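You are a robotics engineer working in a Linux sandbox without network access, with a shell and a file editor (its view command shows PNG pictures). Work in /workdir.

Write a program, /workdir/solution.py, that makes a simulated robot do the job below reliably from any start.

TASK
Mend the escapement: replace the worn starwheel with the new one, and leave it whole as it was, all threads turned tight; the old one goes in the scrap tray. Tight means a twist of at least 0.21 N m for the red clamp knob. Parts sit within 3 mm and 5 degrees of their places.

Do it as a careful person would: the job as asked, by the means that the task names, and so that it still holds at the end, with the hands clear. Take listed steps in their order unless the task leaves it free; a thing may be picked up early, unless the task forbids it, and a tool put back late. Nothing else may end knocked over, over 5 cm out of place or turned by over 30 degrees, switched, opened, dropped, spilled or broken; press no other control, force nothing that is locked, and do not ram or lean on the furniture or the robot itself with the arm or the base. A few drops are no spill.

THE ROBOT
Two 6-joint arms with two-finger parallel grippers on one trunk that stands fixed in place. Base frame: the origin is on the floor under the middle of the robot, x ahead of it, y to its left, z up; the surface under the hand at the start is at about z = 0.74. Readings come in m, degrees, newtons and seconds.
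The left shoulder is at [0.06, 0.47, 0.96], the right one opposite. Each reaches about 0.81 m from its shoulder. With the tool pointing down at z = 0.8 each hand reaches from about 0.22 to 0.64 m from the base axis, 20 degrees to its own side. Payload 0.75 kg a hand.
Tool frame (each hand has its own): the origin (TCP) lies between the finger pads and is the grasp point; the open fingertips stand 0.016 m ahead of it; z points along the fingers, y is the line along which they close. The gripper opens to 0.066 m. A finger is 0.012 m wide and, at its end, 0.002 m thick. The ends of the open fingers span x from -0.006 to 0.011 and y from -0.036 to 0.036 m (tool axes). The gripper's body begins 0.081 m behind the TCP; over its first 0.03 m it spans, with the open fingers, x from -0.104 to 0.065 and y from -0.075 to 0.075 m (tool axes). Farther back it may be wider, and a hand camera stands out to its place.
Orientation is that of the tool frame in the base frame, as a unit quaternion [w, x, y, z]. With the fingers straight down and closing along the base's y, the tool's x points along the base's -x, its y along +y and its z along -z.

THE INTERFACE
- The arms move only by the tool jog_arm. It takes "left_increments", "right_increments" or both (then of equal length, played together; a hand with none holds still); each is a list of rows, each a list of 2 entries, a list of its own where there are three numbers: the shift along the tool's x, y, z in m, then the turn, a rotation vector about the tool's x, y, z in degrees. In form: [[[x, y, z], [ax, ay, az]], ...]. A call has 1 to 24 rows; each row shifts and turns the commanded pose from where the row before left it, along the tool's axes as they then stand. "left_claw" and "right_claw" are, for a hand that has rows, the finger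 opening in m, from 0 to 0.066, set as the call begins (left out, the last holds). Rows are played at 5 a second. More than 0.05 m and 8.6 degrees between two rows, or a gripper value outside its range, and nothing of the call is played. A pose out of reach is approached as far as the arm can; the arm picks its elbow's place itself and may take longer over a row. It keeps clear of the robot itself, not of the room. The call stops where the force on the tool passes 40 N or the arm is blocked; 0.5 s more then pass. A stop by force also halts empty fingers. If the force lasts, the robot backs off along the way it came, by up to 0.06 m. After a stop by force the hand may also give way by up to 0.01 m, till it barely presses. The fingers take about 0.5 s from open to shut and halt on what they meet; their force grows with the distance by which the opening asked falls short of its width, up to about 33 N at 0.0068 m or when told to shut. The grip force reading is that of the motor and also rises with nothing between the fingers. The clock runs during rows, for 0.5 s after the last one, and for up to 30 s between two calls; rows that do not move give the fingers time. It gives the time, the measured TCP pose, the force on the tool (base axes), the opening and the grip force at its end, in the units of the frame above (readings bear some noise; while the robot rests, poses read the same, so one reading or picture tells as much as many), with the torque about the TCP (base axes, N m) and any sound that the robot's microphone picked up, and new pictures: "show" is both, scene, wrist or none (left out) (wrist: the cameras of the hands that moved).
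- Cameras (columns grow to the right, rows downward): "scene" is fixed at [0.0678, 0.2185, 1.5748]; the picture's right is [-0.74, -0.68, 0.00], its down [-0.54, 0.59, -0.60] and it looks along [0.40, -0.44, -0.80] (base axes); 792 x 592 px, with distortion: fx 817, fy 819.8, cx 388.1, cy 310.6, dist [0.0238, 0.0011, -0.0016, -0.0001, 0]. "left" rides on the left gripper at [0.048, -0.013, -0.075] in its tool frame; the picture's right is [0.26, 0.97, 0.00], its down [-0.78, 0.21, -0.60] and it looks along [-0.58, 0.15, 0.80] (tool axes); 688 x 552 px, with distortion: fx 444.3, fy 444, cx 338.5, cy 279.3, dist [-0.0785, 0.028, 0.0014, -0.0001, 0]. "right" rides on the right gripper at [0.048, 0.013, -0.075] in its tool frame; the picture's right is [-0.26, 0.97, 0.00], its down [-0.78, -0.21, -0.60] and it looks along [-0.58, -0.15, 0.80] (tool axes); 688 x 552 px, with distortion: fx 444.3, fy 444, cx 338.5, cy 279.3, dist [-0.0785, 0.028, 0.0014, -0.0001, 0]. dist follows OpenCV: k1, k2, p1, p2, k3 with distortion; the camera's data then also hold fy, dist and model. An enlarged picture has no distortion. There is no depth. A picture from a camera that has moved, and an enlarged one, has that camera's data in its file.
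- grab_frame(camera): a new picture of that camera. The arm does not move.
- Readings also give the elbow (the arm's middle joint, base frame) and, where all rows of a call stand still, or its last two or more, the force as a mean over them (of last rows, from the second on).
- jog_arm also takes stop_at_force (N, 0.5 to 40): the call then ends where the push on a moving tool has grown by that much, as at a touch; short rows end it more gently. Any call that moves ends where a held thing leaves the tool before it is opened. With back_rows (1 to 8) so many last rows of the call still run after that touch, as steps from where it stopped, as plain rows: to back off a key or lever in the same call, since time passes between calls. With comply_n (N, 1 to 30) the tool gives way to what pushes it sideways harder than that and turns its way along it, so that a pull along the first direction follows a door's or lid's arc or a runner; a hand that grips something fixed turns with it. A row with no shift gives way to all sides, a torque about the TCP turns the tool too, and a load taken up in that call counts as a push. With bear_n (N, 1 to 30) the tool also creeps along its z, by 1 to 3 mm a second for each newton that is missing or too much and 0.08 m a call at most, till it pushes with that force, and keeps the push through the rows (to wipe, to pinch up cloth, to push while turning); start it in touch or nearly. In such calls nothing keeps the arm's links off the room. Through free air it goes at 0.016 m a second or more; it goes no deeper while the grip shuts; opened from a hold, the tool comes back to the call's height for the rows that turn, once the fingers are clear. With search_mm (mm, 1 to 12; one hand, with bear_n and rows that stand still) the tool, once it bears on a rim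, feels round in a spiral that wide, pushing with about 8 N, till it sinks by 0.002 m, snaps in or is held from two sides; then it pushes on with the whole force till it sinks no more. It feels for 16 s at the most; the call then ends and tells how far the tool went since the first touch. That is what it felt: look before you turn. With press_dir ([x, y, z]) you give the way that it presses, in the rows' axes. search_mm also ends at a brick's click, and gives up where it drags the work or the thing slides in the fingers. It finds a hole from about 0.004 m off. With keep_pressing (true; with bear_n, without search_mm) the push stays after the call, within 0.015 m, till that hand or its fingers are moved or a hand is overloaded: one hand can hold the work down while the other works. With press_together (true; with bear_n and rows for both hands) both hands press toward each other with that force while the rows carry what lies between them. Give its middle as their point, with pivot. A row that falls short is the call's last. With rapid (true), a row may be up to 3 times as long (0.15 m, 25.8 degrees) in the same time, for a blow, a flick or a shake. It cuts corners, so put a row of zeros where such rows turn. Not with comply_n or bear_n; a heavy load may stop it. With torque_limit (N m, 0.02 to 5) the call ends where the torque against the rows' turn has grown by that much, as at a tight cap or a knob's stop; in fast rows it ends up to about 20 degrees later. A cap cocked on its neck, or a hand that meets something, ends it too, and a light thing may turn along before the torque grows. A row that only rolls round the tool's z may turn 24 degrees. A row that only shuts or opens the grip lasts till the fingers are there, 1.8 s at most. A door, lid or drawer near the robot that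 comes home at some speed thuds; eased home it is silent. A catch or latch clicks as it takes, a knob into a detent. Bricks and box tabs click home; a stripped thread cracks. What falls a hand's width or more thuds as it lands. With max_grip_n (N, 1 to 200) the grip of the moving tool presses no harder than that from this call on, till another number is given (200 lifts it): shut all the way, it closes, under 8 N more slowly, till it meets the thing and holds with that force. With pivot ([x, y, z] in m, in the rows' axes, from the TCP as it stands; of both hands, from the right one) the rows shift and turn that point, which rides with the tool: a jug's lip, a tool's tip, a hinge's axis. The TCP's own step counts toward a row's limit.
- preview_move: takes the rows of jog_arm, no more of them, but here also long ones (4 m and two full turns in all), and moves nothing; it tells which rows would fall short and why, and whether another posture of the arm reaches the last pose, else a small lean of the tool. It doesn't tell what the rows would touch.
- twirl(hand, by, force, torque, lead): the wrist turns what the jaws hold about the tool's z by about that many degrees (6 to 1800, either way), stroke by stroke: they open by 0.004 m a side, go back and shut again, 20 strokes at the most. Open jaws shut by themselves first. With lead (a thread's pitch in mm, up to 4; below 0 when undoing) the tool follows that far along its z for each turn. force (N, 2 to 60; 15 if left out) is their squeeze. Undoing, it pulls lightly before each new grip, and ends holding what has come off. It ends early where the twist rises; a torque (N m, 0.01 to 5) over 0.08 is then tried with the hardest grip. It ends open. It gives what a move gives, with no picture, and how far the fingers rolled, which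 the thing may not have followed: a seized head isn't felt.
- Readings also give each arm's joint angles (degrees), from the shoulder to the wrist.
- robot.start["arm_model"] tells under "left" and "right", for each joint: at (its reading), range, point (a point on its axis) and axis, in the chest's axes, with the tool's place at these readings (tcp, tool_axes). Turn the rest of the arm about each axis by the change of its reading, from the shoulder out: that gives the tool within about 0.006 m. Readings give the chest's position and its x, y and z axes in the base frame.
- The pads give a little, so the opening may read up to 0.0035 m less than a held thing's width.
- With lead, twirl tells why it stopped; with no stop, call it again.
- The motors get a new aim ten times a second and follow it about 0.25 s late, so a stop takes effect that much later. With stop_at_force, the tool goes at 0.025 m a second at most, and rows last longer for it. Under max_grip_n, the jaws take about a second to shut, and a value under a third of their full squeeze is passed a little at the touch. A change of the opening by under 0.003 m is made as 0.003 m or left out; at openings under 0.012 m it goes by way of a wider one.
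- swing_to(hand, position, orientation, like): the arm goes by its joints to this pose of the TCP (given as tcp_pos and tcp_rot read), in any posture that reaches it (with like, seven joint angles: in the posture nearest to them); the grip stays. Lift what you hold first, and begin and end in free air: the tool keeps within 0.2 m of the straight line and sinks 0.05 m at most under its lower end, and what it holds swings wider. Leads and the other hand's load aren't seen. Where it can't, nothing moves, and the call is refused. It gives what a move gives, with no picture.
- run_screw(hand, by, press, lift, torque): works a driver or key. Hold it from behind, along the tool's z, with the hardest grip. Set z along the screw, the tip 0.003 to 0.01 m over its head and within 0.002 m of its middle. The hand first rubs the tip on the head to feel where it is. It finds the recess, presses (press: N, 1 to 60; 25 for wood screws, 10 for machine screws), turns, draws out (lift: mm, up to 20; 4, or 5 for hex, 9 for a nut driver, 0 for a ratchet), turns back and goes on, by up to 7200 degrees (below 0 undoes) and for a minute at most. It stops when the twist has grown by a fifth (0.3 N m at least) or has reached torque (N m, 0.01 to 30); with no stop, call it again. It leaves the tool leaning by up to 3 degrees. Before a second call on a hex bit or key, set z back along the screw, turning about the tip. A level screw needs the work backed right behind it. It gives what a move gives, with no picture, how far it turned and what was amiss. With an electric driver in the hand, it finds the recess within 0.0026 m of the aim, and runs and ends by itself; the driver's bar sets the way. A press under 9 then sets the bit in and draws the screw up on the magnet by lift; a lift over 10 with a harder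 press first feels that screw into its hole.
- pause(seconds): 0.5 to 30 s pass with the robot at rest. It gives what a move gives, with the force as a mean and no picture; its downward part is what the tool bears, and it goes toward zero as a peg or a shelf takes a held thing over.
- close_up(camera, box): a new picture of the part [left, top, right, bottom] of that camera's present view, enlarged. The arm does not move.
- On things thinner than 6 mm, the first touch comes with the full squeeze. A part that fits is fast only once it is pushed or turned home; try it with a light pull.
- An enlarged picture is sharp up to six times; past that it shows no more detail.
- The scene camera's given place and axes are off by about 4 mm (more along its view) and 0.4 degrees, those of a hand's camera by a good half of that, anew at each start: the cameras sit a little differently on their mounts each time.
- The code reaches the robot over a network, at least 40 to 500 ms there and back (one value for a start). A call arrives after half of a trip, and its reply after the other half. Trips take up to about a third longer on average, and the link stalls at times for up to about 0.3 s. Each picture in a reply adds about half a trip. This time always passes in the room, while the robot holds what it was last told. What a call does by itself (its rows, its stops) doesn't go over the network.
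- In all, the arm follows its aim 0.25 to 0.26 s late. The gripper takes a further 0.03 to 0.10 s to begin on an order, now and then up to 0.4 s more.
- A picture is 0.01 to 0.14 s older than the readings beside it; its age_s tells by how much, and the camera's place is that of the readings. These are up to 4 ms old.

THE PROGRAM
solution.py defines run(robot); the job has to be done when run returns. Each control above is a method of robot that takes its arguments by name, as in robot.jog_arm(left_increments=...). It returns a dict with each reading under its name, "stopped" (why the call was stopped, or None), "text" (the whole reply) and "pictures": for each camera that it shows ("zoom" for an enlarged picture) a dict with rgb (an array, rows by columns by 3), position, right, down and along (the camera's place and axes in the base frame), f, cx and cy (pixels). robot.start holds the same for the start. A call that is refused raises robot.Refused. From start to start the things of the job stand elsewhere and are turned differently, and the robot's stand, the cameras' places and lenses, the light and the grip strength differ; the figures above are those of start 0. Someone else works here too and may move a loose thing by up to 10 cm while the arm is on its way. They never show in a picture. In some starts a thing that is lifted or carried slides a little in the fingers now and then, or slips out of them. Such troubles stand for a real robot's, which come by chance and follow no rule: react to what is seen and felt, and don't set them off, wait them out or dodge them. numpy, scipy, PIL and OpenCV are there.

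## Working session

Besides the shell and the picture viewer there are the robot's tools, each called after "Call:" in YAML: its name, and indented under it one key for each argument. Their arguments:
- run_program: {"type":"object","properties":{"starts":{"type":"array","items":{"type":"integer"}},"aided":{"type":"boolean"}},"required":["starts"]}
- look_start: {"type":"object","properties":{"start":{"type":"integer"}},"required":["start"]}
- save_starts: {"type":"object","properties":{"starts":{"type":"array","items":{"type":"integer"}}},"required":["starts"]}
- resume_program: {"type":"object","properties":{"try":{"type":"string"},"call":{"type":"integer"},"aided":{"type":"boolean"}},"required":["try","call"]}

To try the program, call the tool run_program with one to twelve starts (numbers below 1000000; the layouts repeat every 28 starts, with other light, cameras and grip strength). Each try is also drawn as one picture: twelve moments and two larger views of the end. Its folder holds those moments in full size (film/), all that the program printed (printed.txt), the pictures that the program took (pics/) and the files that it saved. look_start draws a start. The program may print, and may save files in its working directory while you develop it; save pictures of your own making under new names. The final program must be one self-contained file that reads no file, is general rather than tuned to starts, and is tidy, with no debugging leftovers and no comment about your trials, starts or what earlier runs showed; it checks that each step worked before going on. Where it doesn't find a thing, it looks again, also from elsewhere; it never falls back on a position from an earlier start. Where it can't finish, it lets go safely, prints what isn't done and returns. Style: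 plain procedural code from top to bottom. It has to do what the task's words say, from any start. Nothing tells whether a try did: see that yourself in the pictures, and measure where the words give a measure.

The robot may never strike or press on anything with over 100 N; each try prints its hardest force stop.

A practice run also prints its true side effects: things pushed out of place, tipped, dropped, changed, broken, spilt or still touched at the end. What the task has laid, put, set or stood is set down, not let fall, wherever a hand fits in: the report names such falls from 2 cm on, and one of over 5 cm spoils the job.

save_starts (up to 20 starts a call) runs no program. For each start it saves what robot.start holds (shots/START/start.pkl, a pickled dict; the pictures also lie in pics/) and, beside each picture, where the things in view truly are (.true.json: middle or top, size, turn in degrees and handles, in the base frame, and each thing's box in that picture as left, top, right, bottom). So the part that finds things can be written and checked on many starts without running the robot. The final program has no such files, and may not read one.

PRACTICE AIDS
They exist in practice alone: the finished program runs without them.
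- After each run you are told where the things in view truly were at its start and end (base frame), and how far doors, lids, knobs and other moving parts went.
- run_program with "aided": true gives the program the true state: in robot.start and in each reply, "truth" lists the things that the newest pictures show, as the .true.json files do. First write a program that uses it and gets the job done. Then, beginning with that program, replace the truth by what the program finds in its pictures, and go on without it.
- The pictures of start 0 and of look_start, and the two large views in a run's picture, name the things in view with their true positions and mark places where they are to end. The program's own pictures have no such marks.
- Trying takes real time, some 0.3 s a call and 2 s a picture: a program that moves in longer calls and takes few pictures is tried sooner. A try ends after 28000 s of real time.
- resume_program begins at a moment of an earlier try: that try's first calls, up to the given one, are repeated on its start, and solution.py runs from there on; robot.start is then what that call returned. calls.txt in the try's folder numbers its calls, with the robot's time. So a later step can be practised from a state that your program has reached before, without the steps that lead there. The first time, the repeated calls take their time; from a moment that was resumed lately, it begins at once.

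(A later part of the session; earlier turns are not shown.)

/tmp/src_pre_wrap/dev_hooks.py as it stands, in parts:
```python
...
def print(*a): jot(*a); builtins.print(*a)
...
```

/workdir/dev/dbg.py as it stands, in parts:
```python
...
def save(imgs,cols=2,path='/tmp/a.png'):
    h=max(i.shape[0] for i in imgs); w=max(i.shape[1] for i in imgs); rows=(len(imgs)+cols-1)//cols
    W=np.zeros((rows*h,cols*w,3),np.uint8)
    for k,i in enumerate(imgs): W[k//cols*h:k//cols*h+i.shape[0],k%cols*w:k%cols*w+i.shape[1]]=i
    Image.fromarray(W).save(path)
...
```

Call:
run_program:
  starts: [1008,1009,1010,1011,1012,1013,1014,1015,1016,1017,1018,1019]

```text
start 1008: the program ran to its end; ended at 749 s after 411 calls; force stops 0; side effects: none; picture: runs/035_start1008/film.png
truly, at the start (base frame, m): new starwheel middle [0.46, 0.106, 0.755], turned -98.0 degrees; yellow guard middle [0.44, -0.03, 0.779], turned -90.0 degrees; red clamp knob middle [0.44, -0.074, 0.797], turned -90.0 degrees; worn starwheel middle [0.44, -0.03, 0.781], turned -90.0 degrees; scrap top [0.462, -0.225, 0.744], turned -118.0 degrees; scrap tray middle [0.462, -0.225, 0.754], turned -118.0 degrees; leaflet middle [0.744, -0.121, 0.873], turned -76.0 degrees; blue gripper unit middle [0.529, -0.515, 0.765], turned 98.0 degrees
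truly, at the end (base frame, m): new starwheel middle [0.44, -0.03, 0.781], turned -90.0 degrees; yellow guard middle [0.44, -0.029, 0.779], turned -90.0 degrees; red clamp knob middle [0.44, -0.074, 0.797], turned -49.0 degrees; worn starwheel middle [0.464, -0.223, 0.759], turned -102.0 degrees; scrap top [0.462, -0.225, 0.744], turned -118.0 degrees; scrap tray middle [0.462, -0.225, 0.754], turned -118.0 degrees; blue gripper unit middle [0.529, -0.515, 0.765], turned 98.0 degrees
Trying again: something slipped out of the right hand.
Trying again: something slipped out of the right hand.
The red clamp knob was turned tight with 0.40 N m.
The escapement is mended.

start 1009: the program ran to its end; ended at 571 s after 331 calls; force stops 0; side effects: none; picture: runs/035_start1009/film.png
truly, at the start (base frame, m): new starwheel middle [0.228, 0.185, 0.755], turned 125.0 degrees; yellow guard middle [0.39, 0.02, 0.779], turned -90.0 degrees; red clamp knob middle [0.39, -0.024, 0.797], turned -90.0 degrees; worn starwheel middle [0.39, 0.02, 0.781], turned -90.0 degrees; scrap top [0.462, -0.189, 0.744], turned -111.0 degrees; scrap tray middle [0.462, -0.189, 0.754], turned -111.0 degrees
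truly, at the end (base frame, m): new starwheel middle [0.39, 0.02, 0.781], turned 90.0 degrees; yellow guard middle [0.39, 0.02, 0.779], turned -90.0 degrees; red clamp knob middle [0.39, -0.024, 0.797], turned -59.0 degrees; worn starwheel middle [0.462, -0.188, 0.759], turned -111.0 degrees; scrap top [0.462, -0.188, 0.744], turned -111.0 degrees; blue gripper unit middle [0.479, -0.465, 0.765], turned 98.0 degrees; scrap tray middle [0.462, -0.188, 0.754], turned -111.0 degrees; black star knob middle [0.57, -0.465, 0.75], turned -90.0 degrees
The red clamp knob was turned tight with 0.39 N m.
The escapement is mended.

start 1010: the program ran to its end; ended at 649 s after 346 calls; force stops 0; side effects: none; picture: runs/035_start1010/film.png
truly, at the start (base frame, m): new starwheel middle [0.47, 0.09, 0.755], turned -20.0 degrees; yellow guard middle [0.44, -0.08, 0.779], turned -90.0 degrees; red clamp knob middle [0.44, -0.124, 0.797], turned -90.0 degrees; worn starwheel middle [0.44, -0.08, 0.781], turned -90.0 degrees; scrap top [0.496, -0.322, 0.744], turned -129.0 degrees; scrap tray middle [0.496, -0.322, 0.754], turned -129.0 degrees; blue gripper unit middle [0.529, -0.565, 0.765], turned 98.0 degrees; black star knob middle [0.62, -0.565, 0.75], turned -90.0 degrees; blue gripper unit middle [0.531, -0.665, 0.765], turned -82.0 degrees; leaflet middle [0.761, -0.197, 0.873], turned -99.0 degrees
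truly, at the end (base frame, m): new starwheel middle [0.44, -0.08, 0.781], turned 0.0 degrees; yellow guard middle [0.441, -0.08, 0.779], turned -90.0 degrees; red clamp knob middle [0.44, -0.124, 0.797], turned -61.0 degrees; worn starwheel middle [0.498, -0.323, 0.759], turned -114.0 degrees; scrap top [0.497, -0.322, 0.744], turned -129.0 degrees; scrap tray middle [0.497, -0.322, 0.754], turned -129.0 degrees; blue gripper unit middle [0.529, -0.565, 0.765], turned 98.0 degrees
The red clamp knob was turned tight with 0.43 N m.
The escapement is mended.

start 1011: the program ran to its end; ended at 637 s after 323 calls; force stops 0; side effects: none; picture: runs/035_start1011/film.png
truly, at the start (base frame, m): new starwheel middle [0.234, 0.065, 0.755], turned -160.0 degrees; yellow guard middle [0.39, -0.03, 0.779], turned -90.0 degrees; red clamp knob middle [0.39, -0.074, 0.797], turned -90.0 degrees; worn starwheel middle [0.39, -0.03, 0.781], turned -90.0 degrees; scrap top [0.374, -0.21, 0.744], turned -108.0 degrees; scrap tray middle [0.374, -0.21, 0.754], turned -108.0 degrees
truly, at the end (base frame, m): new starwheel middle [0.39, -0.03, 0.781], turned -90.0 degrees; yellow guard middle [0.39, -0.03, 0.779], turned -90.0 degrees; red clamp knob middle [0.39, -0.074, 0.797], turned -49.0 degrees; worn starwheel middle [0.376, -0.21, 0.759], turned -108.0 degrees; scrap top [0.374, -0.21, 0.744], turned -108.0 degrees; scrap tray middle [0.374, -0.21, 0.754], turned -108.0 degrees; blue gripper unit middle [0.479, -0.515, 0.765], turned 98.0 degrees; blue gripper unit middle [0.481, -0.616, 0.765], turned -82.0 degrees; black star knob middle [0.57, -0.515, 0.75], turned -90.0 degrees
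The red clamp knob was turned tight with 0.40 N m.
The escapement is mended.

start 1012: the program ran to its end; ended at 672 s after 401 calls; force stops 0; side effects: none; picture: runs/035_start1012/film.png
truly, at the start (base frame, m): new starwheel middle [0.408, 0.091, 0.755], turned -76.0 degrees; yellow guard middle [0.39, -0.08, 0.779], turned -90.0 degrees; red clamp knob middle [0.39, -0.124, 0.797], turned -90.0 degrees; worn starwheel middle [0.39, -0.08, 0.781], turned -90.0 degrees; scrap top [0.381, -0.271, 0.744], turned -62.0 degrees; scrap tray middle [0.381, -0.271, 0.754], turned -62.0 degrees; leaflet middle [0.694, -0.14, 0.873], turned -92.0 degrees; blue gripper unit middle [0.479, -0.565, 0.765], turned 98.0 degrees; black star knob middle [0.57, -0.565, 0.75], turned -90.0 degrees
truly, at the end (base frame, m): new starwheel middle [0.39, -0.08, 0.781], turned -90.0 degrees; yellow guard middle [0.391, -0.08, 0.779], turned -90.0 degrees; red clamp knob middle [0.39, -0.124, 0.797], turned -47.0 degrees; worn starwheel middle [0.382, -0.27, 0.759], turned -107.0 degrees; scrap top [0.381, -0.271, 0.744], turned -62.0 degrees; scrap tray middle [0.381, -0.271, 0.754], turned -62.0 degrees; blue gripper unit middle [0.479, -0.565, 0.765], turned 98.0 degrees
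Trying again: something slipped out of the right hand.
The red clamp knob was turned tight with 0.45 N m.
The escapement is mended.

start 1013: the program ran to its end; ended at 685 s after 339 calls; force stops 0; side effects: none; picture: runs/035_start1013/film.png
truly, at the start (base frame, m): new starwheel middle [0.385, 0.174, 0.755], turned 128.0 degrees; yellow guard middle [0.44, 0.02, 0.779], turned -90.0 degrees; red clamp knob middle [0.44, -0.024, 0.797], turned -90.0 degrees; worn starwheel middle [0.44, 0.02, 0.781], turned -90.0 degrees; scrap top [0.497, -0.174, 0.744], turned -82.0 degrees; scrap tray middle [0.497, -0.174, 0.754], turned -82.0 degrees
truly, at the end (base frame, m): new starwheel middle [0.44, 0.02, 0.781], turned 90.0 degrees; yellow guard middle [0.441, 0.02, 0.779], turned -90.0 degrees; red clamp knob middle [0.44, -0.024, 0.797], turned -49.0 degrees; worn starwheel middle [0.496, -0.173, 0.759], turned -97.0 degrees; scrap top [0.497, -0.173, 0.744], turned -82.0 degrees; blue gripper unit middle [0.529, -0.465, 0.765], turned 98.0 degrees; scrap tray middle [0.497, -0.173, 0.754], turned -82.0 degrees
The red clamp knob was turned tight with 0.39 N m.
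The escapement is mended.

start 1014: the program ran to its end; ended at 643 s after 352 calls; force stops 0; side effects: none; picture: runs/035_start1014/film.png
truly, at the start (base frame, m): new starwheel middle [0.279, 0.078, 0.755], turned -25.0 degrees; yellow guard middle [0.44, 0.02, 0.779], turned -90.0 degrees; red clamp knob middle [0.44, -0.024, 0.797], turned -90.0 degrees; worn starwheel middle [0.44, 0.02, 0.781], turned -90.0 degrees; scrap top [0.516, -0.191, 0.744], turned -79.0 degrees; scrap tray middle [0.516, -0.191, 0.754], turned -79.0 degrees; leaflet middle [0.734, -0.14, 0.873], turned -100.0 degrees
truly, at the end (base frame, m): new starwheel middle [0.44, 0.02, 0.781], turned 0.0 degrees; yellow guard middle [0.44, 0.02, 0.779], turned -90.0 degrees; red clamp knob middle [0.44, -0.024, 0.797], turned -132.0 degrees; worn starwheel middle [0.516, -0.19, 0.759], turned -108.0 degrees; scrap top [0.516, -0.191, 0.744], turned -79.0 degrees; blue gripper unit middle [0.529, -0.465, 0.765], turned 98.0 degrees; scrap tray middle [0.516, -0.191, 0.754], turned -79.0 degrees; blue gripper unit middle [0.531, -0.566, 0.765], turned -82.0 degrees
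The red clamp knob was turned tight with 0.42 N m.
The escapement is mended.

start 1015: the program ran to its end; ended at 609 s after 363 calls; force stops 0; side effects: none; picture: runs/035_start1015/film.png
truly, at the start (base frame, m): new starwheel middle [0.277, 0.152, 0.755], turned -173.0 degrees; yellow guard middle [0.39, 0.02, 0.779], turned -90.0 degrees; red clamp knob middle [0.39, -0.024, 0.797], turned -90.0 degrees; worn starwheel middle [0.39, 0.02, 0.781], turned -90.0 degrees; scrap top [0.417, -0.195, 0.744], turned 155.0 degrees; scrap tray middle [0.417, -0.195, 0.754], turned 155.0 degrees; leaflet middle [0.629, -0.016, 0.873], turned -95.0 degrees
truly, at the end (base frame, m): new starwheel middle [0.39, 0.02, 0.781], turned -180.0 degrees; yellow guard middle [0.391, 0.02, 0.779], turned -90.0 degrees; red clamp knob middle [0.39, -0.024, 0.797], turned -16.0 degrees; worn starwheel middle [0.417, -0.194, 0.759], turned -114.0 degrees; scrap top [0.417, -0.195, 0.744], turned 155.0 degrees; scrap tray middle [0.417, -0.195, 0.754], turned 155.0 degrees; blue gripper unit middle [0.479, -0.465, 0.765], turned 98.0 degrees; blue gripper unit middle [0.481, -0.566, 0.765], turned -82.0 degrees; black star knob middle [0.57, -0.465, 0.75], turned -90.0 degrees
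Trying again: the red clamp knob is not where it was.
The red clamp knob was turned tight with 0.39 N m.
The escapement is mended.

start 1016: the program ran to its end; ended at 591 s after 341 calls; force stops 0; side effects: none; picture: runs/035_start1016/film.png
truly, at the start (base frame, m): new starwheel middle [0.457, 0.286, 0.755], turned 156.0 degrees; yellow guard middle [0.49, 0.12, 0.779], turned -90.0 degrees; red clamp knob middle [0.49, 0.076, 0.797], turned -90.0 degrees; worn starwheel middle [0.49, 0.12, 0.781], turned -90.0 degrees; scrap top [0.556, -0.119, 0.744], turned -83.0 degrees; scrap tray middle [0.556, -0.119, 0.754], turned -83.0 degrees
truly, at the end (base frame, m): new starwheel middle [0.49, 0.12, 0.781], turned -180.0 degrees; yellow guard middle [0.49, 0.12, 0.779], turned -90.0 degrees; red clamp knob middle [0.49, 0.076, 0.797], turned -43.0 degrees; worn starwheel middle [0.559, -0.118, 0.759], turned -127.0 degrees; scrap top [0.556, -0.119, 0.744], turned -83.0 degrees; blue gripper unit middle [0.581, -0.466, 0.765], turned -82.0 degrees
The red clamp knob was turned tight with 0.38 N m.
The escapement is mended.

start 1017: the program ran to its end; ended at 619 s after 359 calls; force stops 0; side effects: none; picture: runs/035_start1017/film.png
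truly, at the start (base frame, m): new starwheel middle [0.405, 0.264, 0.755], turned -126.0 degrees; yellow guard middle [0.39, 0.12, 0.779], turned -90.0 degrees; red clamp knob middle [0.39, 0.076, 0.797], turned -90.0 degrees; worn starwheel middle [0.39, 0.12, 0.781], turned -90.0 degrees; scrap top [0.511, -0.072, 0.744], turned -92.0 degrees; scrap tray middle [0.511, -0.072, 0.754], turned -92.0 degrees; leaflet middle [0.692, -0.011, 0.873], turned -86.0 degrees; blue gripper unit middle [0.479, -0.365, 0.765], turned 98.0 degrees; black star knob middle [0.57, -0.365, 0.75], turned -90.0 degrees
truly, at the end (base frame, m): new starwheel middle [0.39, 0.12, 0.781], turned -180.0 degrees; yellow guard middle [0.39, 0.12, 0.779], turned -90.0 degrees; red clamp knob middle [0.39, 0.076, 0.797], turned -72.0 degrees; worn starwheel middle [0.513, -0.071, 0.759], turned -136.0 degrees; scrap top [0.511, -0.072, 0.744], turned -92.0 degrees; blue gripper unit middle [0.479, -0.365, 0.765], turned 98.0 degrees; blue gripper unit middle [0.481, -0.466, 0.765], turned -82.0 degrees; black star knob middle [0.57, -0.365, 0.75], turned -90.0 degrees; red clamp bar middle [0.57, -0.46, 0.746], turned -95.0 degrees
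The red clamp knob was turned tight with 0.43 N m.
The escapement is mended.

start 1018: the program ran to its end; ended at 561 s after 334 calls; force stops 0; side effects: none; picture: runs/035_start1018/film.png
truly, at the start (base frame, m): new starwheel middle [0.397, 0.203, 0.755], turned 132.0 degrees; yellow guard middle [0.39, 0.02, 0.779], turned -90.0 degrees; red clamp knob middle [0.39, -0.024, 0.797], turned -90.0 degrees; worn starwheel middle [0.39, 0.02, 0.781], turned -90.0 degrees; scrap top [0.435, -0.208, 0.744], turned -63.0 degrees; scrap tray middle [0.435, -0.208, 0.754], turned -63.0 degrees
truly, at the end (base frame, m): new starwheel middle [0.39, 0.02, 0.781], turned 90.0 degrees; yellow guard middle [0.391, 0.02, 0.779], turned -90.0 degrees; red clamp knob middle [0.39, -0.024, 0.797], turned -58.0 degrees; worn starwheel middle [0.438, -0.206, 0.759], turned -123.0 degrees; scrap top [0.435, -0.208, 0.744], turned -63.0 degrees; scrap tray middle [0.435, -0.208, 0.754], turned -63.0 degrees; blue gripper unit middle [0.479, -0.465, 0.765], turned 98.0 degrees; blue gripper unit middle [0.481, -0.565, 0.765], turned -82.0 degrees; black star knob middle [0.57, -0.465, 0.75], turned -90.0 degrees
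The red clamp knob was turned tight with 0.38 N m.
The escapement is mended.

start 1019: the program ran to its end; ended at 589 s after 327 calls; force stops 0; side effects: none; picture: runs/035_start1019/film.png
truly, at the start (base frame, m): new starwheel middle [0.454, 0.121, 0.755], turned -143.0 degrees; yellow guard middle [0.44, -0.03, 0.779], turned -90.0 degrees; red clamp knob middle [0.44, -0.074, 0.797], turned -90.0 degrees; worn starwheel middle [0.44, -0.03, 0.781], turned -90.0 degrees; scrap top [0.433, -0.22, 0.744], turned -120.0 degrees; scrap tray middle [0.433, -0.22, 0.754], turned -120.0 degrees
truly, at the end (base frame, m): new starwheel middle [0.44, -0.03, 0.781], turned -179.0 degrees; yellow guard middle [0.44, -0.03, 0.779], turned -90.0 degrees; red clamp knob middle [0.44, -0.074, 0.797], turned -145.0 degrees; worn starwheel middle [0.434, -0.219, 0.759], turned -105.0 degrees; scrap top [0.433, -0.22, 0.744], turned -120.0 degrees; scrap tray middle [0.433, -0.22, 0.754], turned -120.0 degrees; blue gripper unit middle [0.529, -0.515, 0.765], turned 98.0 degrees; blue gripper unit middle [0.531, -0.616, 0.765], turned -82.0 degrees
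The red clamp knob was turned tight with 0.38 N m.
The escapement is mended.
```

View /workdir/runs/035_start1008/film.png

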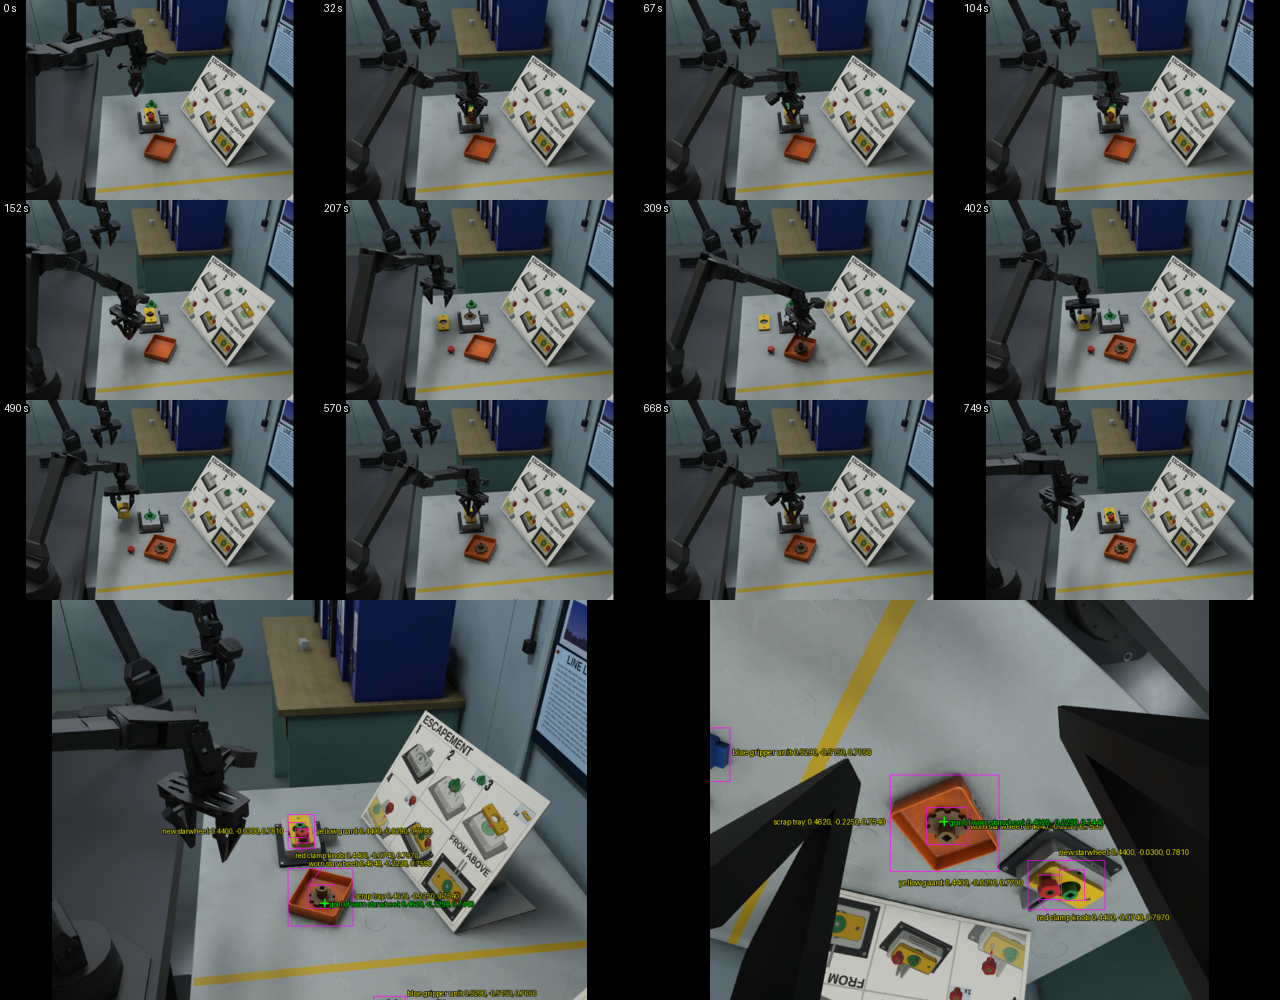

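```bash
cd /workdir && cat dev/ends.py; ls runs/035_start1008 runs/035_start1008/film; grep -n -i -E "left the tool|thud|crack|click" runs/035_start10*/calls.txt | cut -c1-220 | head -20; head -5 runs/035_start1008/calls.txt | cut -c1-250
```

```text
import sys,glob
from PIL import Image
ims=[]
for r in sys.argv[1:]:
    im=Image.open(f'/workdir/runs/{r}/film.png'); ims.append(im.crop((50,600,590,1000)))
W=Image.new('RGB',(540*3,400*((len(ims)+2)//3)))
for k,i in enumerate(ims): W.paste(i,(k%3*540,k//3*400))
W.save('/tmp/a.png')
runs/035_start1008:
calls.txt
film
film.png
pics
printed.txt
solution.py

runs/035_start1008/film:
00_0s.png
01_32s.png
02_67s.png
03_104s.png
04_152s.png
05_207s.png
06_309s.png
07_402s.png
08_490s.png
09_570s.png
10_668s.png
11_749s.png
1 5.4 s jog_arm
2 6.5 s jog_arm
3 8.9 s jog_arm
4 9.1 s grab_frame
5 13.3 s jog_arm
```

Call:
run_program:
  starts: [1020,1021,1022,1023]

```text
start 1020: the program ran to its end; ended at 671 s after 332 calls; force stops 0; side effects: none; picture: runs/036_start1020/film.png
truly, at the start (base frame, m): new starwheel middle [0.298, -0.095, 0.755], turned -138.0 degrees; yellow guard middle [0.39, 0.02, 0.779], turned -90.0 degrees; red clamp knob middle [0.39, -0.024, 0.797], turned -90.0 degrees; worn starwheel middle [0.39, 0.02, 0.781], turned -90.0 degrees; scrap top [0.494, -0.165, 0.744], turned -91.0 degrees; scrap tray middle [0.494, -0.165, 0.754], turned -91.0 degrees; blue gripper unit middle [0.479, -0.465, 0.765], turned 98.0 degrees; leaflet middle [0.711, -0.022, 0.873], turned -84.0 degrees
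truly, at the end (base frame, m): new starwheel middle [0.39, 0.02, 0.781], turned 179.0 degrees; yellow guard middle [0.39, 0.019, 0.779], turned -90.0 degrees; red clamp knob middle [0.39, -0.024, 0.797], turned -51.0 degrees; worn starwheel middle [0.495, -0.164, 0.759], turned -120.0 degrees; scrap top [0.494, -0.165, 0.744], turned -91.0 degrees; blue gripper unit middle [0.479, -0.465, 0.765], turned 98.0 degrees; scrap tray middle [0.494, -0.165, 0.754], turned -91.0 degrees; black star knob middle [0.57, -0.465, 0.75], turned -90.0 degrees
The red clamp knob was turned tight with 0.45 N m.
The escapement is mended.

start 1021: the program ran to its end; ended at 592 s after 345 calls; force stops 0; side effects: none; picture: runs/036_start1021/film.png
truly, at the start (base frame, m): new starwheel middle [0.382, 0.275, 0.755], turned -41.0 degrees; yellow guard middle [0.49, 0.12, 0.779], turned -90.0 degrees; red clamp knob middle [0.49, 0.076, 0.797], turned -90.0 degrees; worn starwheel middle [0.49, 0.12, 0.781], turned -90.0 degrees; scrap top [0.554, -0.096, 0.744], turned -84.0 degrees; scrap tray middle [0.554, -0.096, 0.754], turned -84.0 degrees; blue gripper unit middle [0.579, -0.365, 0.765], turned 98.0 degrees
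truly, at the end (base frame, m): new starwheel middle [0.49, 0.12, 0.781], turned -90.0 degrees; yellow guard middle [0.49, 0.119, 0.779], turned -90.0 degrees; red clamp knob middle [0.49, 0.076, 0.797], turned -44.0 degrees; worn starwheel middle [0.555, -0.093, 0.759], turned -129.0 degrees; scrap top [0.554, -0.096, 0.744], turned -84.0 degrees; blue gripper unit middle [0.579, -0.365, 0.765], turned 98.0 degrees; blue gripper unit middle [0.581, -0.466, 0.765], turned -82.0 degrees
The red clamp knob was turned tight with 0.40 N m.
The escapement is mended.

start 1022: the program ran to its end; ended at 560 s after 311 calls; force stops 0; side effects: none; picture: runs/036_start1022/film.png
truly, at the start (base frame, m): new starwheel middle [0.306, 0.097, 0.755], turned -126.0 degrees; yellow guard middle [0.39, 0.02, 0.779], turned -90.0 degrees; red clamp knob middle [0.39, -0.024, 0.797], turned -90.0 degrees; worn starwheel middle [0.39, 0.02, 0.781], turned -90.0 degrees; scrap top [0.524, -0.153, 0.744], turned -72.0 degrees; scrap tray middle [0.524, -0.153, 0.754], turned -72.0 degrees
truly, at the end (base frame, m): new starwheel middle [0.39, 0.02, 0.781], turned -89.0 degrees; yellow guard middle [0.39, 0.02, 0.779], turned -90.0 degrees; red clamp knob middle [0.39, -0.024, 0.797], turned -74.0 degrees; worn starwheel middle [0.525, -0.152, 0.759], turned -119.0 degrees; scrap top [0.524, -0.153, 0.744], turned -72.0 degrees; blue gripper unit middle [0.479, -0.465, 0.765], turned 98.0 degrees; scrap tray middle [0.524, -0.153, 0.754], turned -72.0 degrees; black star knob middle [0.57, -0.465, 0.75], turned -90.0 degrees
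The red clamp knob was turned tight with 0.39 N m.
The escapement is mended.

start 1023: the program ran to its end; ended at 580 s after 341 calls; force stops 0; side effects: none; picture: runs/036_start1023/film.png
truly, at the start (base frame, m): new starwheel middle [0.403, 0.314, 0.755], turned 50.0 degrees; yellow guard middle [0.39, 0.12, 0.779], turned -90.0 degrees; red clamp knob middle [0.39, 0.076, 0.797], turned -90.0 degrees; worn starwheel middle [0.39, 0.12, 0.781], turned -90.0 degrees; scrap top [0.402, -0.078, 0.744], turned 10.0 degrees; scrap tray middle [0.402, -0.078, 0.754], turned 10.0 degrees
truly, at the end (base frame, m): new starwheel middle [0.39, 0.12, 0.781], turned 1.0 degrees; yellow guard middle [0.39, 0.12, 0.779], turned -90.0 degrees; red clamp knob middle [0.39, 0.076, 0.797], turned -159.0 degrees; worn starwheel middle [0.409, -0.076, 0.759], turned -111.0 degrees; scrap top [0.402, -0.078, 0.744], turned 10.0 degrees; blue gripper unit middle [0.479, -0.365, 0.765], turned 98.0 degrees; blue gripper unit middle [0.481, -0.465, 0.765], turned -82.0 degrees; scrap tray middle [0.402, -0.078, 0.754], turned 10.0 degrees; black star knob middle [0.57, -0.365, 0.75], turned -90.0 degrees; red clamp bar middle [0.57, -0.46, 0.746], turned -95.0 degrees
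The red clamp knob was turned tight with 0.44 N m.
The escapement is mended.
```

Call:
run_program:
  starts: [1024,1025,1026,1027,1028,1029,1030,1031,1032,1033,1034,1035]

```text
start 1024: the program ran to its end; ended at 620 s after 361 calls; force stops 0; side effects: none; picture: runs/037_start1024/film.png
truly, at the start (base frame, m): new starwheel middle [0.51, 0.25, 0.755], turned 35.0 degrees; yellow guard middle [0.44, 0.07, 0.779], turned -90.0 degrees; red clamp knob middle [0.44, 0.026, 0.797], turned -90.0 degrees; worn starwheel middle [0.44, 0.07, 0.781], turned -90.0 degrees; scrap top [0.498, -0.157, 0.744], turned -78.0 degrees; scrap tray middle [0.498, -0.157, 0.754], turned -78.0 degrees
truly, at the end (base frame, m): new starwheel middle [0.44, 0.07, 0.781], turned 0.0 degrees; yellow guard middle [0.441, 0.07, 0.779], turned -90.0 degrees; red clamp knob middle [0.44, 0.026, 0.797], turned -47.0 degrees; worn starwheel middle [0.5, -0.157, 0.759], turned -108.0 degrees; scrap top [0.498, -0.157, 0.744], turned -78.0 degrees; blue gripper unit middle [0.529, -0.415, 0.765], turned 98.0 degrees; scrap tray middle [0.498, -0.157, 0.754], turned -78.0 degrees; blue gripper unit middle [0.531, -0.515, 0.765], turned -82.0 degrees; black star knob middle [0.62, -0.415, 0.75], turned -90.0 degrees
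The red clamp knob was turned tight with 0.40 N m.
The escapement is mended.

start 1025: the program ran to its end; ended at 585 s after 346 calls; force stops 0; side effects: none; picture: runs/037_start1025/film.png
truly, at the start (base frame, m): new starwheel middle [0.292, -0.052, 0.755], turned 155.0 degrees; yellow guard middle [0.34, 0.07, 0.779], turned -90.0 degrees; red clamp knob middle [0.34, 0.026, 0.797], turned -90.0 degrees; worn starwheel middle [0.34, 0.07, 0.781], turned -90.0 degrees; scrap top [0.453, -0.097, 0.744], turned -62.0 degrees; scrap tray middle [0.453, -0.097, 0.754], turned -62.0 degrees; leaflet middle [0.666, -0.021, 0.873], turned -90.0 degrees; blue gripper unit middle [0.429, -0.415, 0.765], turned 98.0 degrees; black star knob middle [0.52, -0.415, 0.75], turned -90.0 degrees
truly, at the end (base frame, m): new starwheel middle [0.34, 0.07, 0.781], turned -179.0 degrees; yellow guard middle [0.34, 0.07, 0.779], turned -90.0 degrees; red clamp knob middle [0.34, 0.026, 0.797], turned -61.0 degrees; worn starwheel middle [0.456, -0.096, 0.759], turned -107.0 degrees; scrap top [0.453, -0.097, 0.744], turned -62.0 degrees; blue gripper unit middle [0.429, -0.415, 0.765], turned 98.0 degrees; blue gripper unit middle [0.431, -0.515, 0.765], turned -82.0 degrees; black star knob middle [0.52, -0.415, 0.75], turned -90.0 degrees; red clamp bar middle [0.52, -0.51, 0.746], turned -95.0 degrees; scrap tray middle [0.453, -0.097, 0.754], turned -62.0 degrees
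Trying again: something slipped out of the left hand.
The red clamp knob was turned tight with 0.41 N m.
The escapement is mended.

start 1026: the program ran to its end; ended at 700 s after 357 calls; force stops 0; side effects: none; picture: runs/037_start1026/film.png
truly, at the start (base frame, m): new starwheel middle [0.277, -0.016, 0.755], turned -132.0 degrees; yellow guard middle [0.44, -0.08, 0.779], turned -90.0 degrees; red clamp knob middle [0.44, -0.124, 0.797], turned -90.0 degrees; worn starwheel middle [0.44, -0.08, 0.781], turned -90.0 degrees; scrap top [0.52, -0.266, 0.744], turned -111.0 degrees; scrap tray middle [0.52, -0.266, 0.754], turned -111.0 degrees; blue gripper unit middle [0.529, -0.565, 0.765], turned 98.0 degrees; black star knob middle [0.62, -0.565, 0.75], turned -90.0 degrees; blue gripper unit middle [0.531, -0.666, 0.765], turned -82.0 degrees; leaflet middle [0.748, -0.241, 0.873], turned -92.0 degrees; red clamp bar middle [0.62, -0.66, 0.746], turned -95.0 degrees
truly, at the end (base frame, m): new starwheel middle [0.44, -0.08, 0.781], turned 180.0 degrees; yellow guard middle [0.44, -0.08, 0.779], turned -90.0 degrees; red clamp knob middle [0.44, -0.124, 0.797], turned -46.0 degrees; worn starwheel middle [0.521, -0.265, 0.759], turned -110.0 degrees; scrap top [0.52, -0.266, 0.744], turned -111.0 degrees; scrap tray middle [0.52, -0.266, 0.754], turned -111.0 degrees; blue gripper unit middle [0.529, -0.565, 0.765], turned 98.0 degrees
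Trying again: the new starwheel is not where it was.
The red clamp knob was turned tight with 0.38 N m.
The escapement is mended.

start 1027: the program ran to its end; ended at 540 s after 317 calls; force stops 0; side effects: none; picture: runs/037_start1027/film.png
truly, at the start (base frame, m): new starwheel middle [0.375, 0.105, 0.755], turned 65.0 degrees; yellow guard middle [0.44, -0.03, 0.779], turned -90.0 degrees; red clamp knob middle [0.44, -0.074, 0.797], turned -90.0 degrees; worn starwheel middle [0.44, -0.03, 0.781], turned -90.0 degrees; scrap top [0.468, -0.224, 0.744], turned -66.0 degrees; scrap tray middle [0.468, -0.224, 0.754], turned -66.0 degrees; blue gripper unit middle [0.529, -0.515, 0.765], turned 98.0 degrees
truly, at the end (base frame, m): new starwheel middle [0.44, -0.03, 0.781], turned 90.0 degrees; yellow guard middle [0.44, -0.03, 0.779], turned -90.0 degrees; red clamp knob middle [0.44, -0.074, 0.797], turned -64.0 degrees; worn starwheel middle [0.469, -0.222, 0.759], turned -111.0 degrees; scrap top [0.468, -0.224, 0.744], turned -66.0 degrees; scrap tray middle [0.468, -0.224, 0.754], turned -66.0 degrees; blue gripper unit middle [0.529, -0.515, 0.765], turned 98.0 degrees
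The red clamp knob was turned tight with 0.40 N m.
The escapement is mended.

start 1028: the program ran to its end; ended at 557 s after 325 calls; force stops 0; side effects: none; picture: runs/037_start1028/film.png
truly, at the start (base frame, m): new starwheel middle [0.478, 0.131, 0.755], turned -14.0 degrees; yellow guard middle [0.44, -0.03, 0.779], turned -90.0 degrees; red clamp knob middle [0.44, -0.074, 0.797], turned -90.0 degrees; worn starwheel middle [0.44, -0.03, 0.781], turned -90.0 degrees; scrap top [0.429, -0.25, 0.744], turned -94.0 degrees; scrap tray middle [0.429, -0.25, 0.754], turned -94.0 degrees
truly, at the end (base frame, m): new starwheel middle [0.44, -0.03, 0.781], turned 0.0 degrees; yellow guard middle [0.44, -0.03, 0.779], turned -90.0 degrees; red clamp knob middle [0.44, -0.074, 0.797], turned -65.0 degrees; worn starwheel middle [0.432, -0.248, 0.759], turned -109.0 degrees; scrap top [0.429, -0.249, 0.744], turned -94.0 degrees; scrap tray middle [0.429, -0.249, 0.754], turned -94.0 degrees; blue gripper unit middle [0.529, -0.515, 0.765], turned 98.0 degrees
The red clamp knob was turned tight with 0.43 N m.
The escapement is mended.

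start 1029: the program ran to its end; ended at 615 s after 356 calls; force stops 0; side effects: none; picture: runs/037_start1029/film.png
truly, at the start (base frame, m): new starwheel middle [0.268, 0.122, 0.755], turned -83.0 degrees; yellow guard middle [0.44, 0.02, 0.779], turned -90.0 degrees; red clamp knob middle [0.44, -0.024, 0.797], turned -90.0 degrees; worn starwheel middle [0.44, 0.02, 0.781], turned -90.0 degrees; scrap top [0.416, -0.206, 0.744], turned -50.0 degrees; scrap tray middle [0.416, -0.206, 0.754], turned -50.0 degrees; leaflet middle [0.747, -0.026, 0.873], turned -104.0 degrees; blue gripper unit middle [0.529, -0.465, 0.765], turned 98.0 degrees; black star knob middle [0.62, -0.465, 0.75], turned -90.0 degrees
truly, at the end (base frame, m): new starwheel middle [0.44, 0.02, 0.781], turned -90.0 degrees; yellow guard middle [0.44, 0.02, 0.779], turned -90.0 degrees; red clamp knob middle [0.44, -0.024, 0.797], turned -49.0 degrees; worn starwheel middle [0.417, -0.204, 0.759], turned -95.0 degrees; scrap top [0.416, -0.206, 0.744], turned -50.0 degrees; scrap tray middle [0.416, -0.206, 0.754], turned -50.0 degrees; blue gripper unit middle [0.529, -0.465, 0.765], turned 98.0 degrees; blue gripper unit middle [0.531, -0.566, 0.765], turned -82.0 degrees
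The red clamp knob was turned tight with 0.38 N m.
The escapement is mended.

start 1030: the program ran to its end; ended at 560 s after 320 calls; force stops 0; side effects: none; picture: runs/037_start1030/film.png
truly, at the start (base frame, m): new starwheel middle [0.301, 0.142, 0.755], turned -74.0 degrees; yellow guard middle [0.44, -0.03, 0.779], turned -90.0 degrees; red clamp knob middle [0.44, -0.074, 0.797], turned -90.0 degrees; worn starwheel middle [0.44, -0.03, 0.781], turned -90.0 degrees; scrap top [0.517, -0.247, 0.744], turned -99.0 degrees; scrap tray middle [0.517, -0.247, 0.754], turned -99.0 degrees; blue gripper unit middle [0.529, -0.515, 0.765], turned 98.0 degrees; black star knob middle [0.62, -0.515, 0.75], turned -90.0 degrees
truly, at the end (base frame, m): new starwheel middle [0.44, -0.03, 0.781], turned -90.0 degrees; yellow guard middle [0.44, -0.03, 0.779], turned -90.0 degrees; red clamp knob middle [0.44, -0.074, 0.797], turned -48.0 degrees; worn starwheel middle [0.507, -0.254, 0.759], turned -113.0 degrees; scrap top [0.517, -0.247, 0.744], turned -99.0 degrees; scrap tray middle [0.517, -0.247, 0.754], turned -99.0 degrees; blue gripper unit middle [0.529, -0.515, 0.765], turned 98.0 degrees; blue gripper unit middle [0.531, -0.616, 0.765], turned -82.0 degrees
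The red clamp knob was turned tight with 0.38 N m.
The escapement is mended.

start 1031: the program ran to its end; ended at 638 s after 350 calls; force stops 0; side effects: none; picture: runs/037_start1031/film.png
truly, at the start (base frame, m): new starwheel middle [0.285, 0.152, 0.755], turned 157.0 degrees; yellow guard middle [0.44, 0.12, 0.779], turned -90.0 degrees; red clamp knob middle [0.44, 0.076, 0.797], turned -90.0 degrees; worn starwheel middle [0.44, 0.12, 0.781], turned -90.0 degrees; scrap top [0.457, -0.082, 0.744], turned -122.0 degrees; scrap tray middle [0.457, -0.082, 0.754], turned -122.0 degrees; blue gripper unit middle [0.529, -0.365, 0.765], turned 98.0 degrees
truly, at the end (base frame, m): new starwheel middle [0.44, 0.12, 0.781], turned 180.0 degrees; yellow guard middle [0.44, 0.119, 0.779], turned -90.0 degrees; red clamp knob middle [0.44, 0.076, 0.797], turned -164.0 degrees; worn starwheel middle [0.458, -0.08, 0.759], turned -122.0 degrees; scrap top [0.457, -0.082, 0.744], turned -122.0 degrees; blue gripper unit middle [0.529, -0.365, 0.765], turned 98.0 degrees; blue gripper unit middle [0.531, -0.466, 0.765], turned -82.0 degrees; scrap tray middle [0.457, -0.082, 0.754], turned -122.0 degrees
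The red clamp knob was turned tight with 0.40 N m.
The escapement is mended.

start 1032: the program ran to its end; ended at 664 s after 321 calls; force stops 0; side effects: none; picture: runs/037_start1032/film.png
truly, at the start (base frame, m): new starwheel middle [0.432, 0.117, 0.755], turned 150.0 degrees; yellow guard middle [0.34, -0.03, 0.779], turned -90.0 degrees; red clamp knob middle [0.34, -0.074, 0.797], turned -90.0 degrees; worn starwheel middle [0.34, -0.03, 0.781], turned -90.0 degrees; scrap top [0.342, -0.261, 0.744], turned -65.0 degrees; scrap tray middle [0.342, -0.261, 0.754], turned -65.0 degrees; leaflet middle [0.658, -0.162, 0.873], turned -100.0 degrees; blue gripper unit middle [0.429, -0.515, 0.765], turned 98.0 degrees; black star knob middle [0.52, -0.515, 0.75], turned -90.0 degrees
truly, at the end (base frame, m): new starwheel middle [0.34, -0.03, 0.781], turned 90.0 degrees; yellow guard middle [0.34, -0.031, 0.779], turned -90.0 degrees; red clamp knob middle [0.34, -0.074, 0.797], turned -44.0 degrees; worn starwheel middle [0.344, -0.259, 0.759], turned -110.0 degrees; scrap top [0.342, -0.26, 0.744], turned -65.0 degrees; scrap tray middle [0.342, -0.26, 0.754], turned -65.0 degrees; blue gripper unit middle [0.429, -0.515, 0.765], turned 98.0 degrees; black star knob middle [0.52, -0.515, 0.75], turned -90.0 degrees
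The red clamp knob was turned tight with 0.38 N m.
The escapement is mended.

start 1033: the program ran to its end; ended at 639 s after 346 calls; force stops 0; side effects: none; picture: runs/037_start1033/film.png
truly, at the start (base frame, m): new starwheel middle [0.246, 0.109, 0.755], turned -126.0 degrees; yellow guard middle [0.34, 0.02, 0.779], turned -90.0 degrees; red clamp knob middle [0.34, -0.024, 0.797], turned -90.0 degrees; worn starwheel middle [0.34, 0.02, 0.781], turned -90.0 degrees; scrap top [0.434, -0.184, 0.744], turned -80.0 degrees; scrap tray middle [0.434, -0.184, 0.754], turned -80.0 degrees; leaflet middle [0.646, -0.096, 0.873], turned -101.0 degrees; blue gripper unit middle [0.429, -0.465, 0.765], turned 98.0 degrees
truly, at the end (base frame, m): new starwheel middle [0.34, 0.02, 0.781], turned -180.0 degrees; yellow guard middle [0.34, 0.02, 0.779], turned -90.0 degrees; red clamp knob middle [0.34, -0.024, 0.797], turned -36.0 degrees; worn starwheel middle [0.436, -0.182, 0.759], turned -109.0 degrees; scrap top [0.434, -0.184, 0.744], turned -80.0 degrees; blue gripper unit middle [0.429, -0.465, 0.765], turned 98.0 degrees; scrap tray middle [0.434, -0.184, 0.754], turned -80.0 degrees; black star knob middle [0.52, -0.465, 0.75], turned -90.0 degrees; red clamp bar middle [0.52, -0.56, 0.746], turned -95.0 degrees
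Trying again: the red clamp knob is not where it was.
The red clamp knob was turned tight with 0.39 N m.
The escapement is mended.

start 1034: the program ran to its end; ended at 592 s after 314 calls; force stops 0; side effects: none; picture: runs/037_start1034/film.png
truly, at the start (base frame, m): new starwheel middle [0.357, 0.146, 0.755], turned 87.0 degrees; yellow guard middle [0.34, -0.03, 0.779], turned -90.0 degrees; red clamp knob middle [0.34, -0.074, 0.797], turned -90.0 degrees; worn starwheel middle [0.34, -0.03, 0.781], turned -90.0 degrees; scrap top [0.37, -0.219, 0.744], turned -77.0 degrees; scrap tray middle [0.37, -0.219, 0.754], turned -77.0 degrees; leaflet middle [0.627, -0.178, 0.873], turned -82.0 degrees
truly, at the end (base frame, m): new starwheel middle [0.34, -0.03, 0.781], turned 91.0 degrees; yellow guard middle [0.34, -0.03, 0.779], turned -90.0 degrees; red clamp knob middle [0.34, -0.074, 0.797], turned -38.0 degrees; worn starwheel middle [0.37, -0.219, 0.759], turned -110.0 degrees; scrap top [0.37, -0.219, 0.744], turned -77.0 degrees; scrap tray middle [0.37, -0.219, 0.754], turned -77.0 degrees; blue gripper unit middle [0.429, -0.515, 0.765], turned 98.0 degrees; blue gripper unit middle [0.431, -0.616, 0.765], turned -82.0 degrees; black star knob middle [0.52, -0.515, 0.75], turned -90.0 degrees; leaflet middle [0.627, -0.178, 0.873], turned -82.0 degrees
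The red clamp knob was turned tight with 0.41 N m.
The escapement is mended.

start 1035: the program ran to its end; ended at 702 s after 332 calls; force stops 0; side effects: none; picture: runs/037_start1035/film.png
truly, at the start (base frame, m): new starwheel middle [0.551, 0.061, 0.755], turned 156.0 degrees; yellow guard middle [0.44, -0.03, 0.779], turned -90.0 degrees; red clamp knob middle [0.44, -0.074, 0.797], turned -90.0 degrees; worn starwheel middle [0.44, -0.03, 0.781], turned -90.0 degrees; scrap top [0.5, -0.207, 0.744], turned -61.0 degrees; scrap tray middle [0.5, -0.207, 0.754], turned -61.0 degrees; blue gripper unit middle [0.529, -0.515, 0.765], turned 98.0 degrees; black star knob middle [0.62, -0.515, 0.75], turned -90.0 degrees; blue gripper unit middle [0.531, -0.616, 0.765], turned -82.0 degrees; leaflet middle [0.757, -0.019, 0.873], turned -74.0 degrees
truly, at the end (base frame, m): new starwheel middle [0.44, -0.03, 0.781], turned 180.0 degrees; yellow guard middle [0.441, -0.03, 0.779], turned -90.0 degrees; red clamp knob middle [0.44, -0.074, 0.797], turned -63.0 degrees; worn starwheel middle [0.501, -0.207, 0.759], turned -106.0 degrees; scrap top [0.5, -0.207, 0.744], turned -61.0 degrees; scrap tray middle [0.5, -0.207, 0.754], turned -61.0 degrees; blue gripper unit middle [0.529, -0.515, 0.765], turned 98.0 degrees
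The red clamp knob was turned tight with 0.38 N m.
The escapement is mended.
```

```bash
cd /workdir && python - <<'E'
from PIL import Image, ImageDraw
import glob
W=Image.new('RGB',(400*4,300*3))
for k,s in enumerate(range(1024,1036)):
    f=sorted(glob.glob(f'runs/037_start{s}/film/*.png'))[-1]
    im=Image.open(f).convert('RGB'); w,h=im.size
    im=im.crop((int(w*.2),int(h*.3),int(w*.8),int(h*.9))).resize((400,300),Image.LANCZOS); ImageDraw.Draw(im).text((4,4),str(s),fill=(255,255,0))
    W.paste(im,(k%4*400,k//4*300))
W.save('/tmp/a.png'); print(w,h)
E
for s in 035_start1008 035_start1012 037_start1025; do echo $s; cat runs/$s/printed.txt; ls runs/$s/pics | grep -c png; grep -n grab_frame runs/$s/calls.txt | tr '\n' ';'; echo; done; cmp solution.py runs/037_start1035/solution.py && echo same
```

```text
640 400
035_start1008
Trying again: something slipped out of the right hand.
Trying again: something slipped out of the right hand.
The red clamp knob was turned tight with 0.40 N m.
The escapement is mended.
107
4:4 9.1 s grab_frame;84:84 165.3 s grab_frame;112:112 214.0 s grab_frame;142:142 262.7 s grab_frame;173:173 312.3 s grab_frame;213:213 381.7 s grab_frame;241:241 429.5 s grab_frame;264:264 465.7 s grab_frame;308:308 540.0 s grab_frame;
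035_start1012
Trying again: something slipped out of the right hand.
The red clamp knob was turned tight with 0.45 N m.
The escapement is mended.
105
3:3 8.8 s grab_frame;81:81 154.2 s grab_frame;106:106 190.1 s grab_frame;137:137 234.8 s grab_frame;168:168 279.1 s grab_frame;202:202 333.6 s grab_frame;231:231 385.6 s grab_frame;256:256 419.6 s grab_frame;301:301 490.1 s grab_frame;
037_start1025
Trying again: something slipped out of the left hand.
The red clamp knob was turned tight with 0.41 N m.
The escapement is mended.
88
4:4 12.2 s grab_frame;86:86 159.2 s grab_frame;110:110 196.6 s grab_frame;137:137 235.5 s grab_frame;169:169 279.6 s grab_frame;214:214 350.9 s grab_frame;250:250 407.1 s grab_frame;
same
```

View /tmp/a.png

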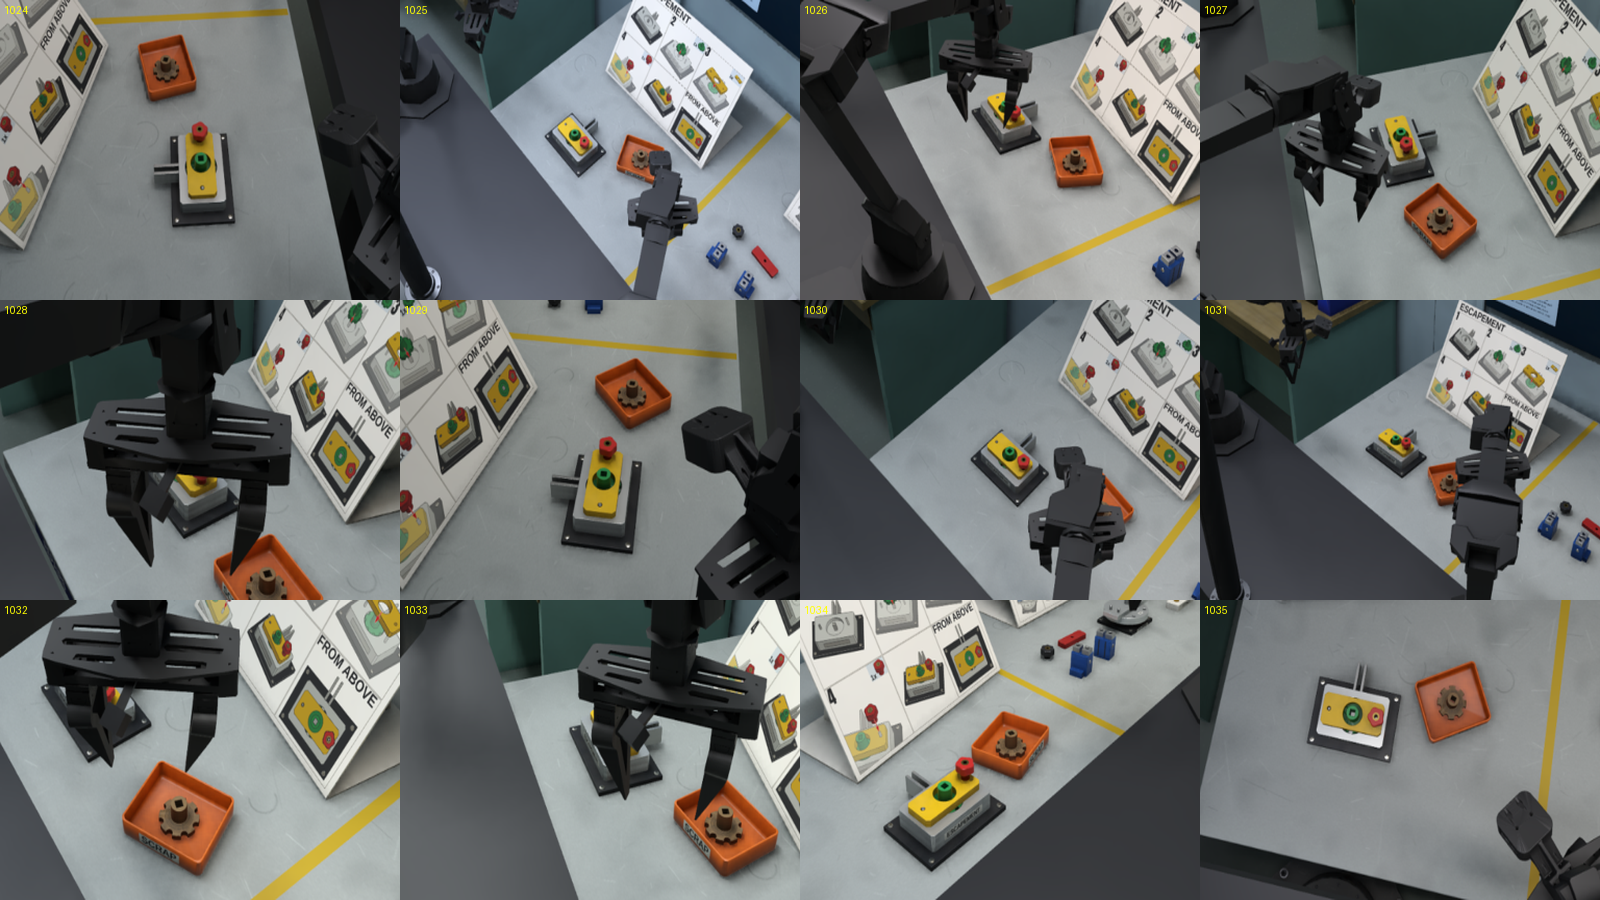

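```bash
cd /workdir && python - <<'E'
from PIL import Image, ImageDraw
import glob
rows=[]
for r in ('035_start1008','035_start1012','037_start1025'):
    fs=[f for f in sorted(glob.glob(f'runs/{r}/pics/*scene*.png')) if not f.split('/')[-1].startswith('000')]
    rows.append(fs); print(r,[f.split('/')[-1] for f in fs])
W=Image.new('RGB',(330*6,250*3))
for i,fs in enumerate(rows):
    for k,f in enumerate(fs[-7:-1] if len(fs)>7 else fs[1:]):
        im=Image.open(f).convert('RGB').resize((330,250),Image.LANCZOS); ImageDraw.Draw(im).text((4,4),f.split('/')[1][-4:]+' '+f.split('/')[-1],fill=(255,255,0))
        W.paste(im,(k*330,i*250))
W.save('/tmp/a.png')
E
```

```text
035_start1008 ['005_scene.png', '108_scene.png', '140_scene.png', '173_scene.png', '207_scene.png', '250_scene.png', '280_scene.png', '304_scene.png', '350_scene.png']
035_start1012 ['004_scene.png', '103_scene.png', '131_scene.png', '166_scene.png', '200_scene.png', '237_scene.png', '268_scene.png', '294_scene.png', '342_scene.png']
037_start1025 ['005_scene.png', '109_scene.png', '136_scene.png', '166_scene.png', '201_scene.png', '250_scene.png', '288_scene.png']
```

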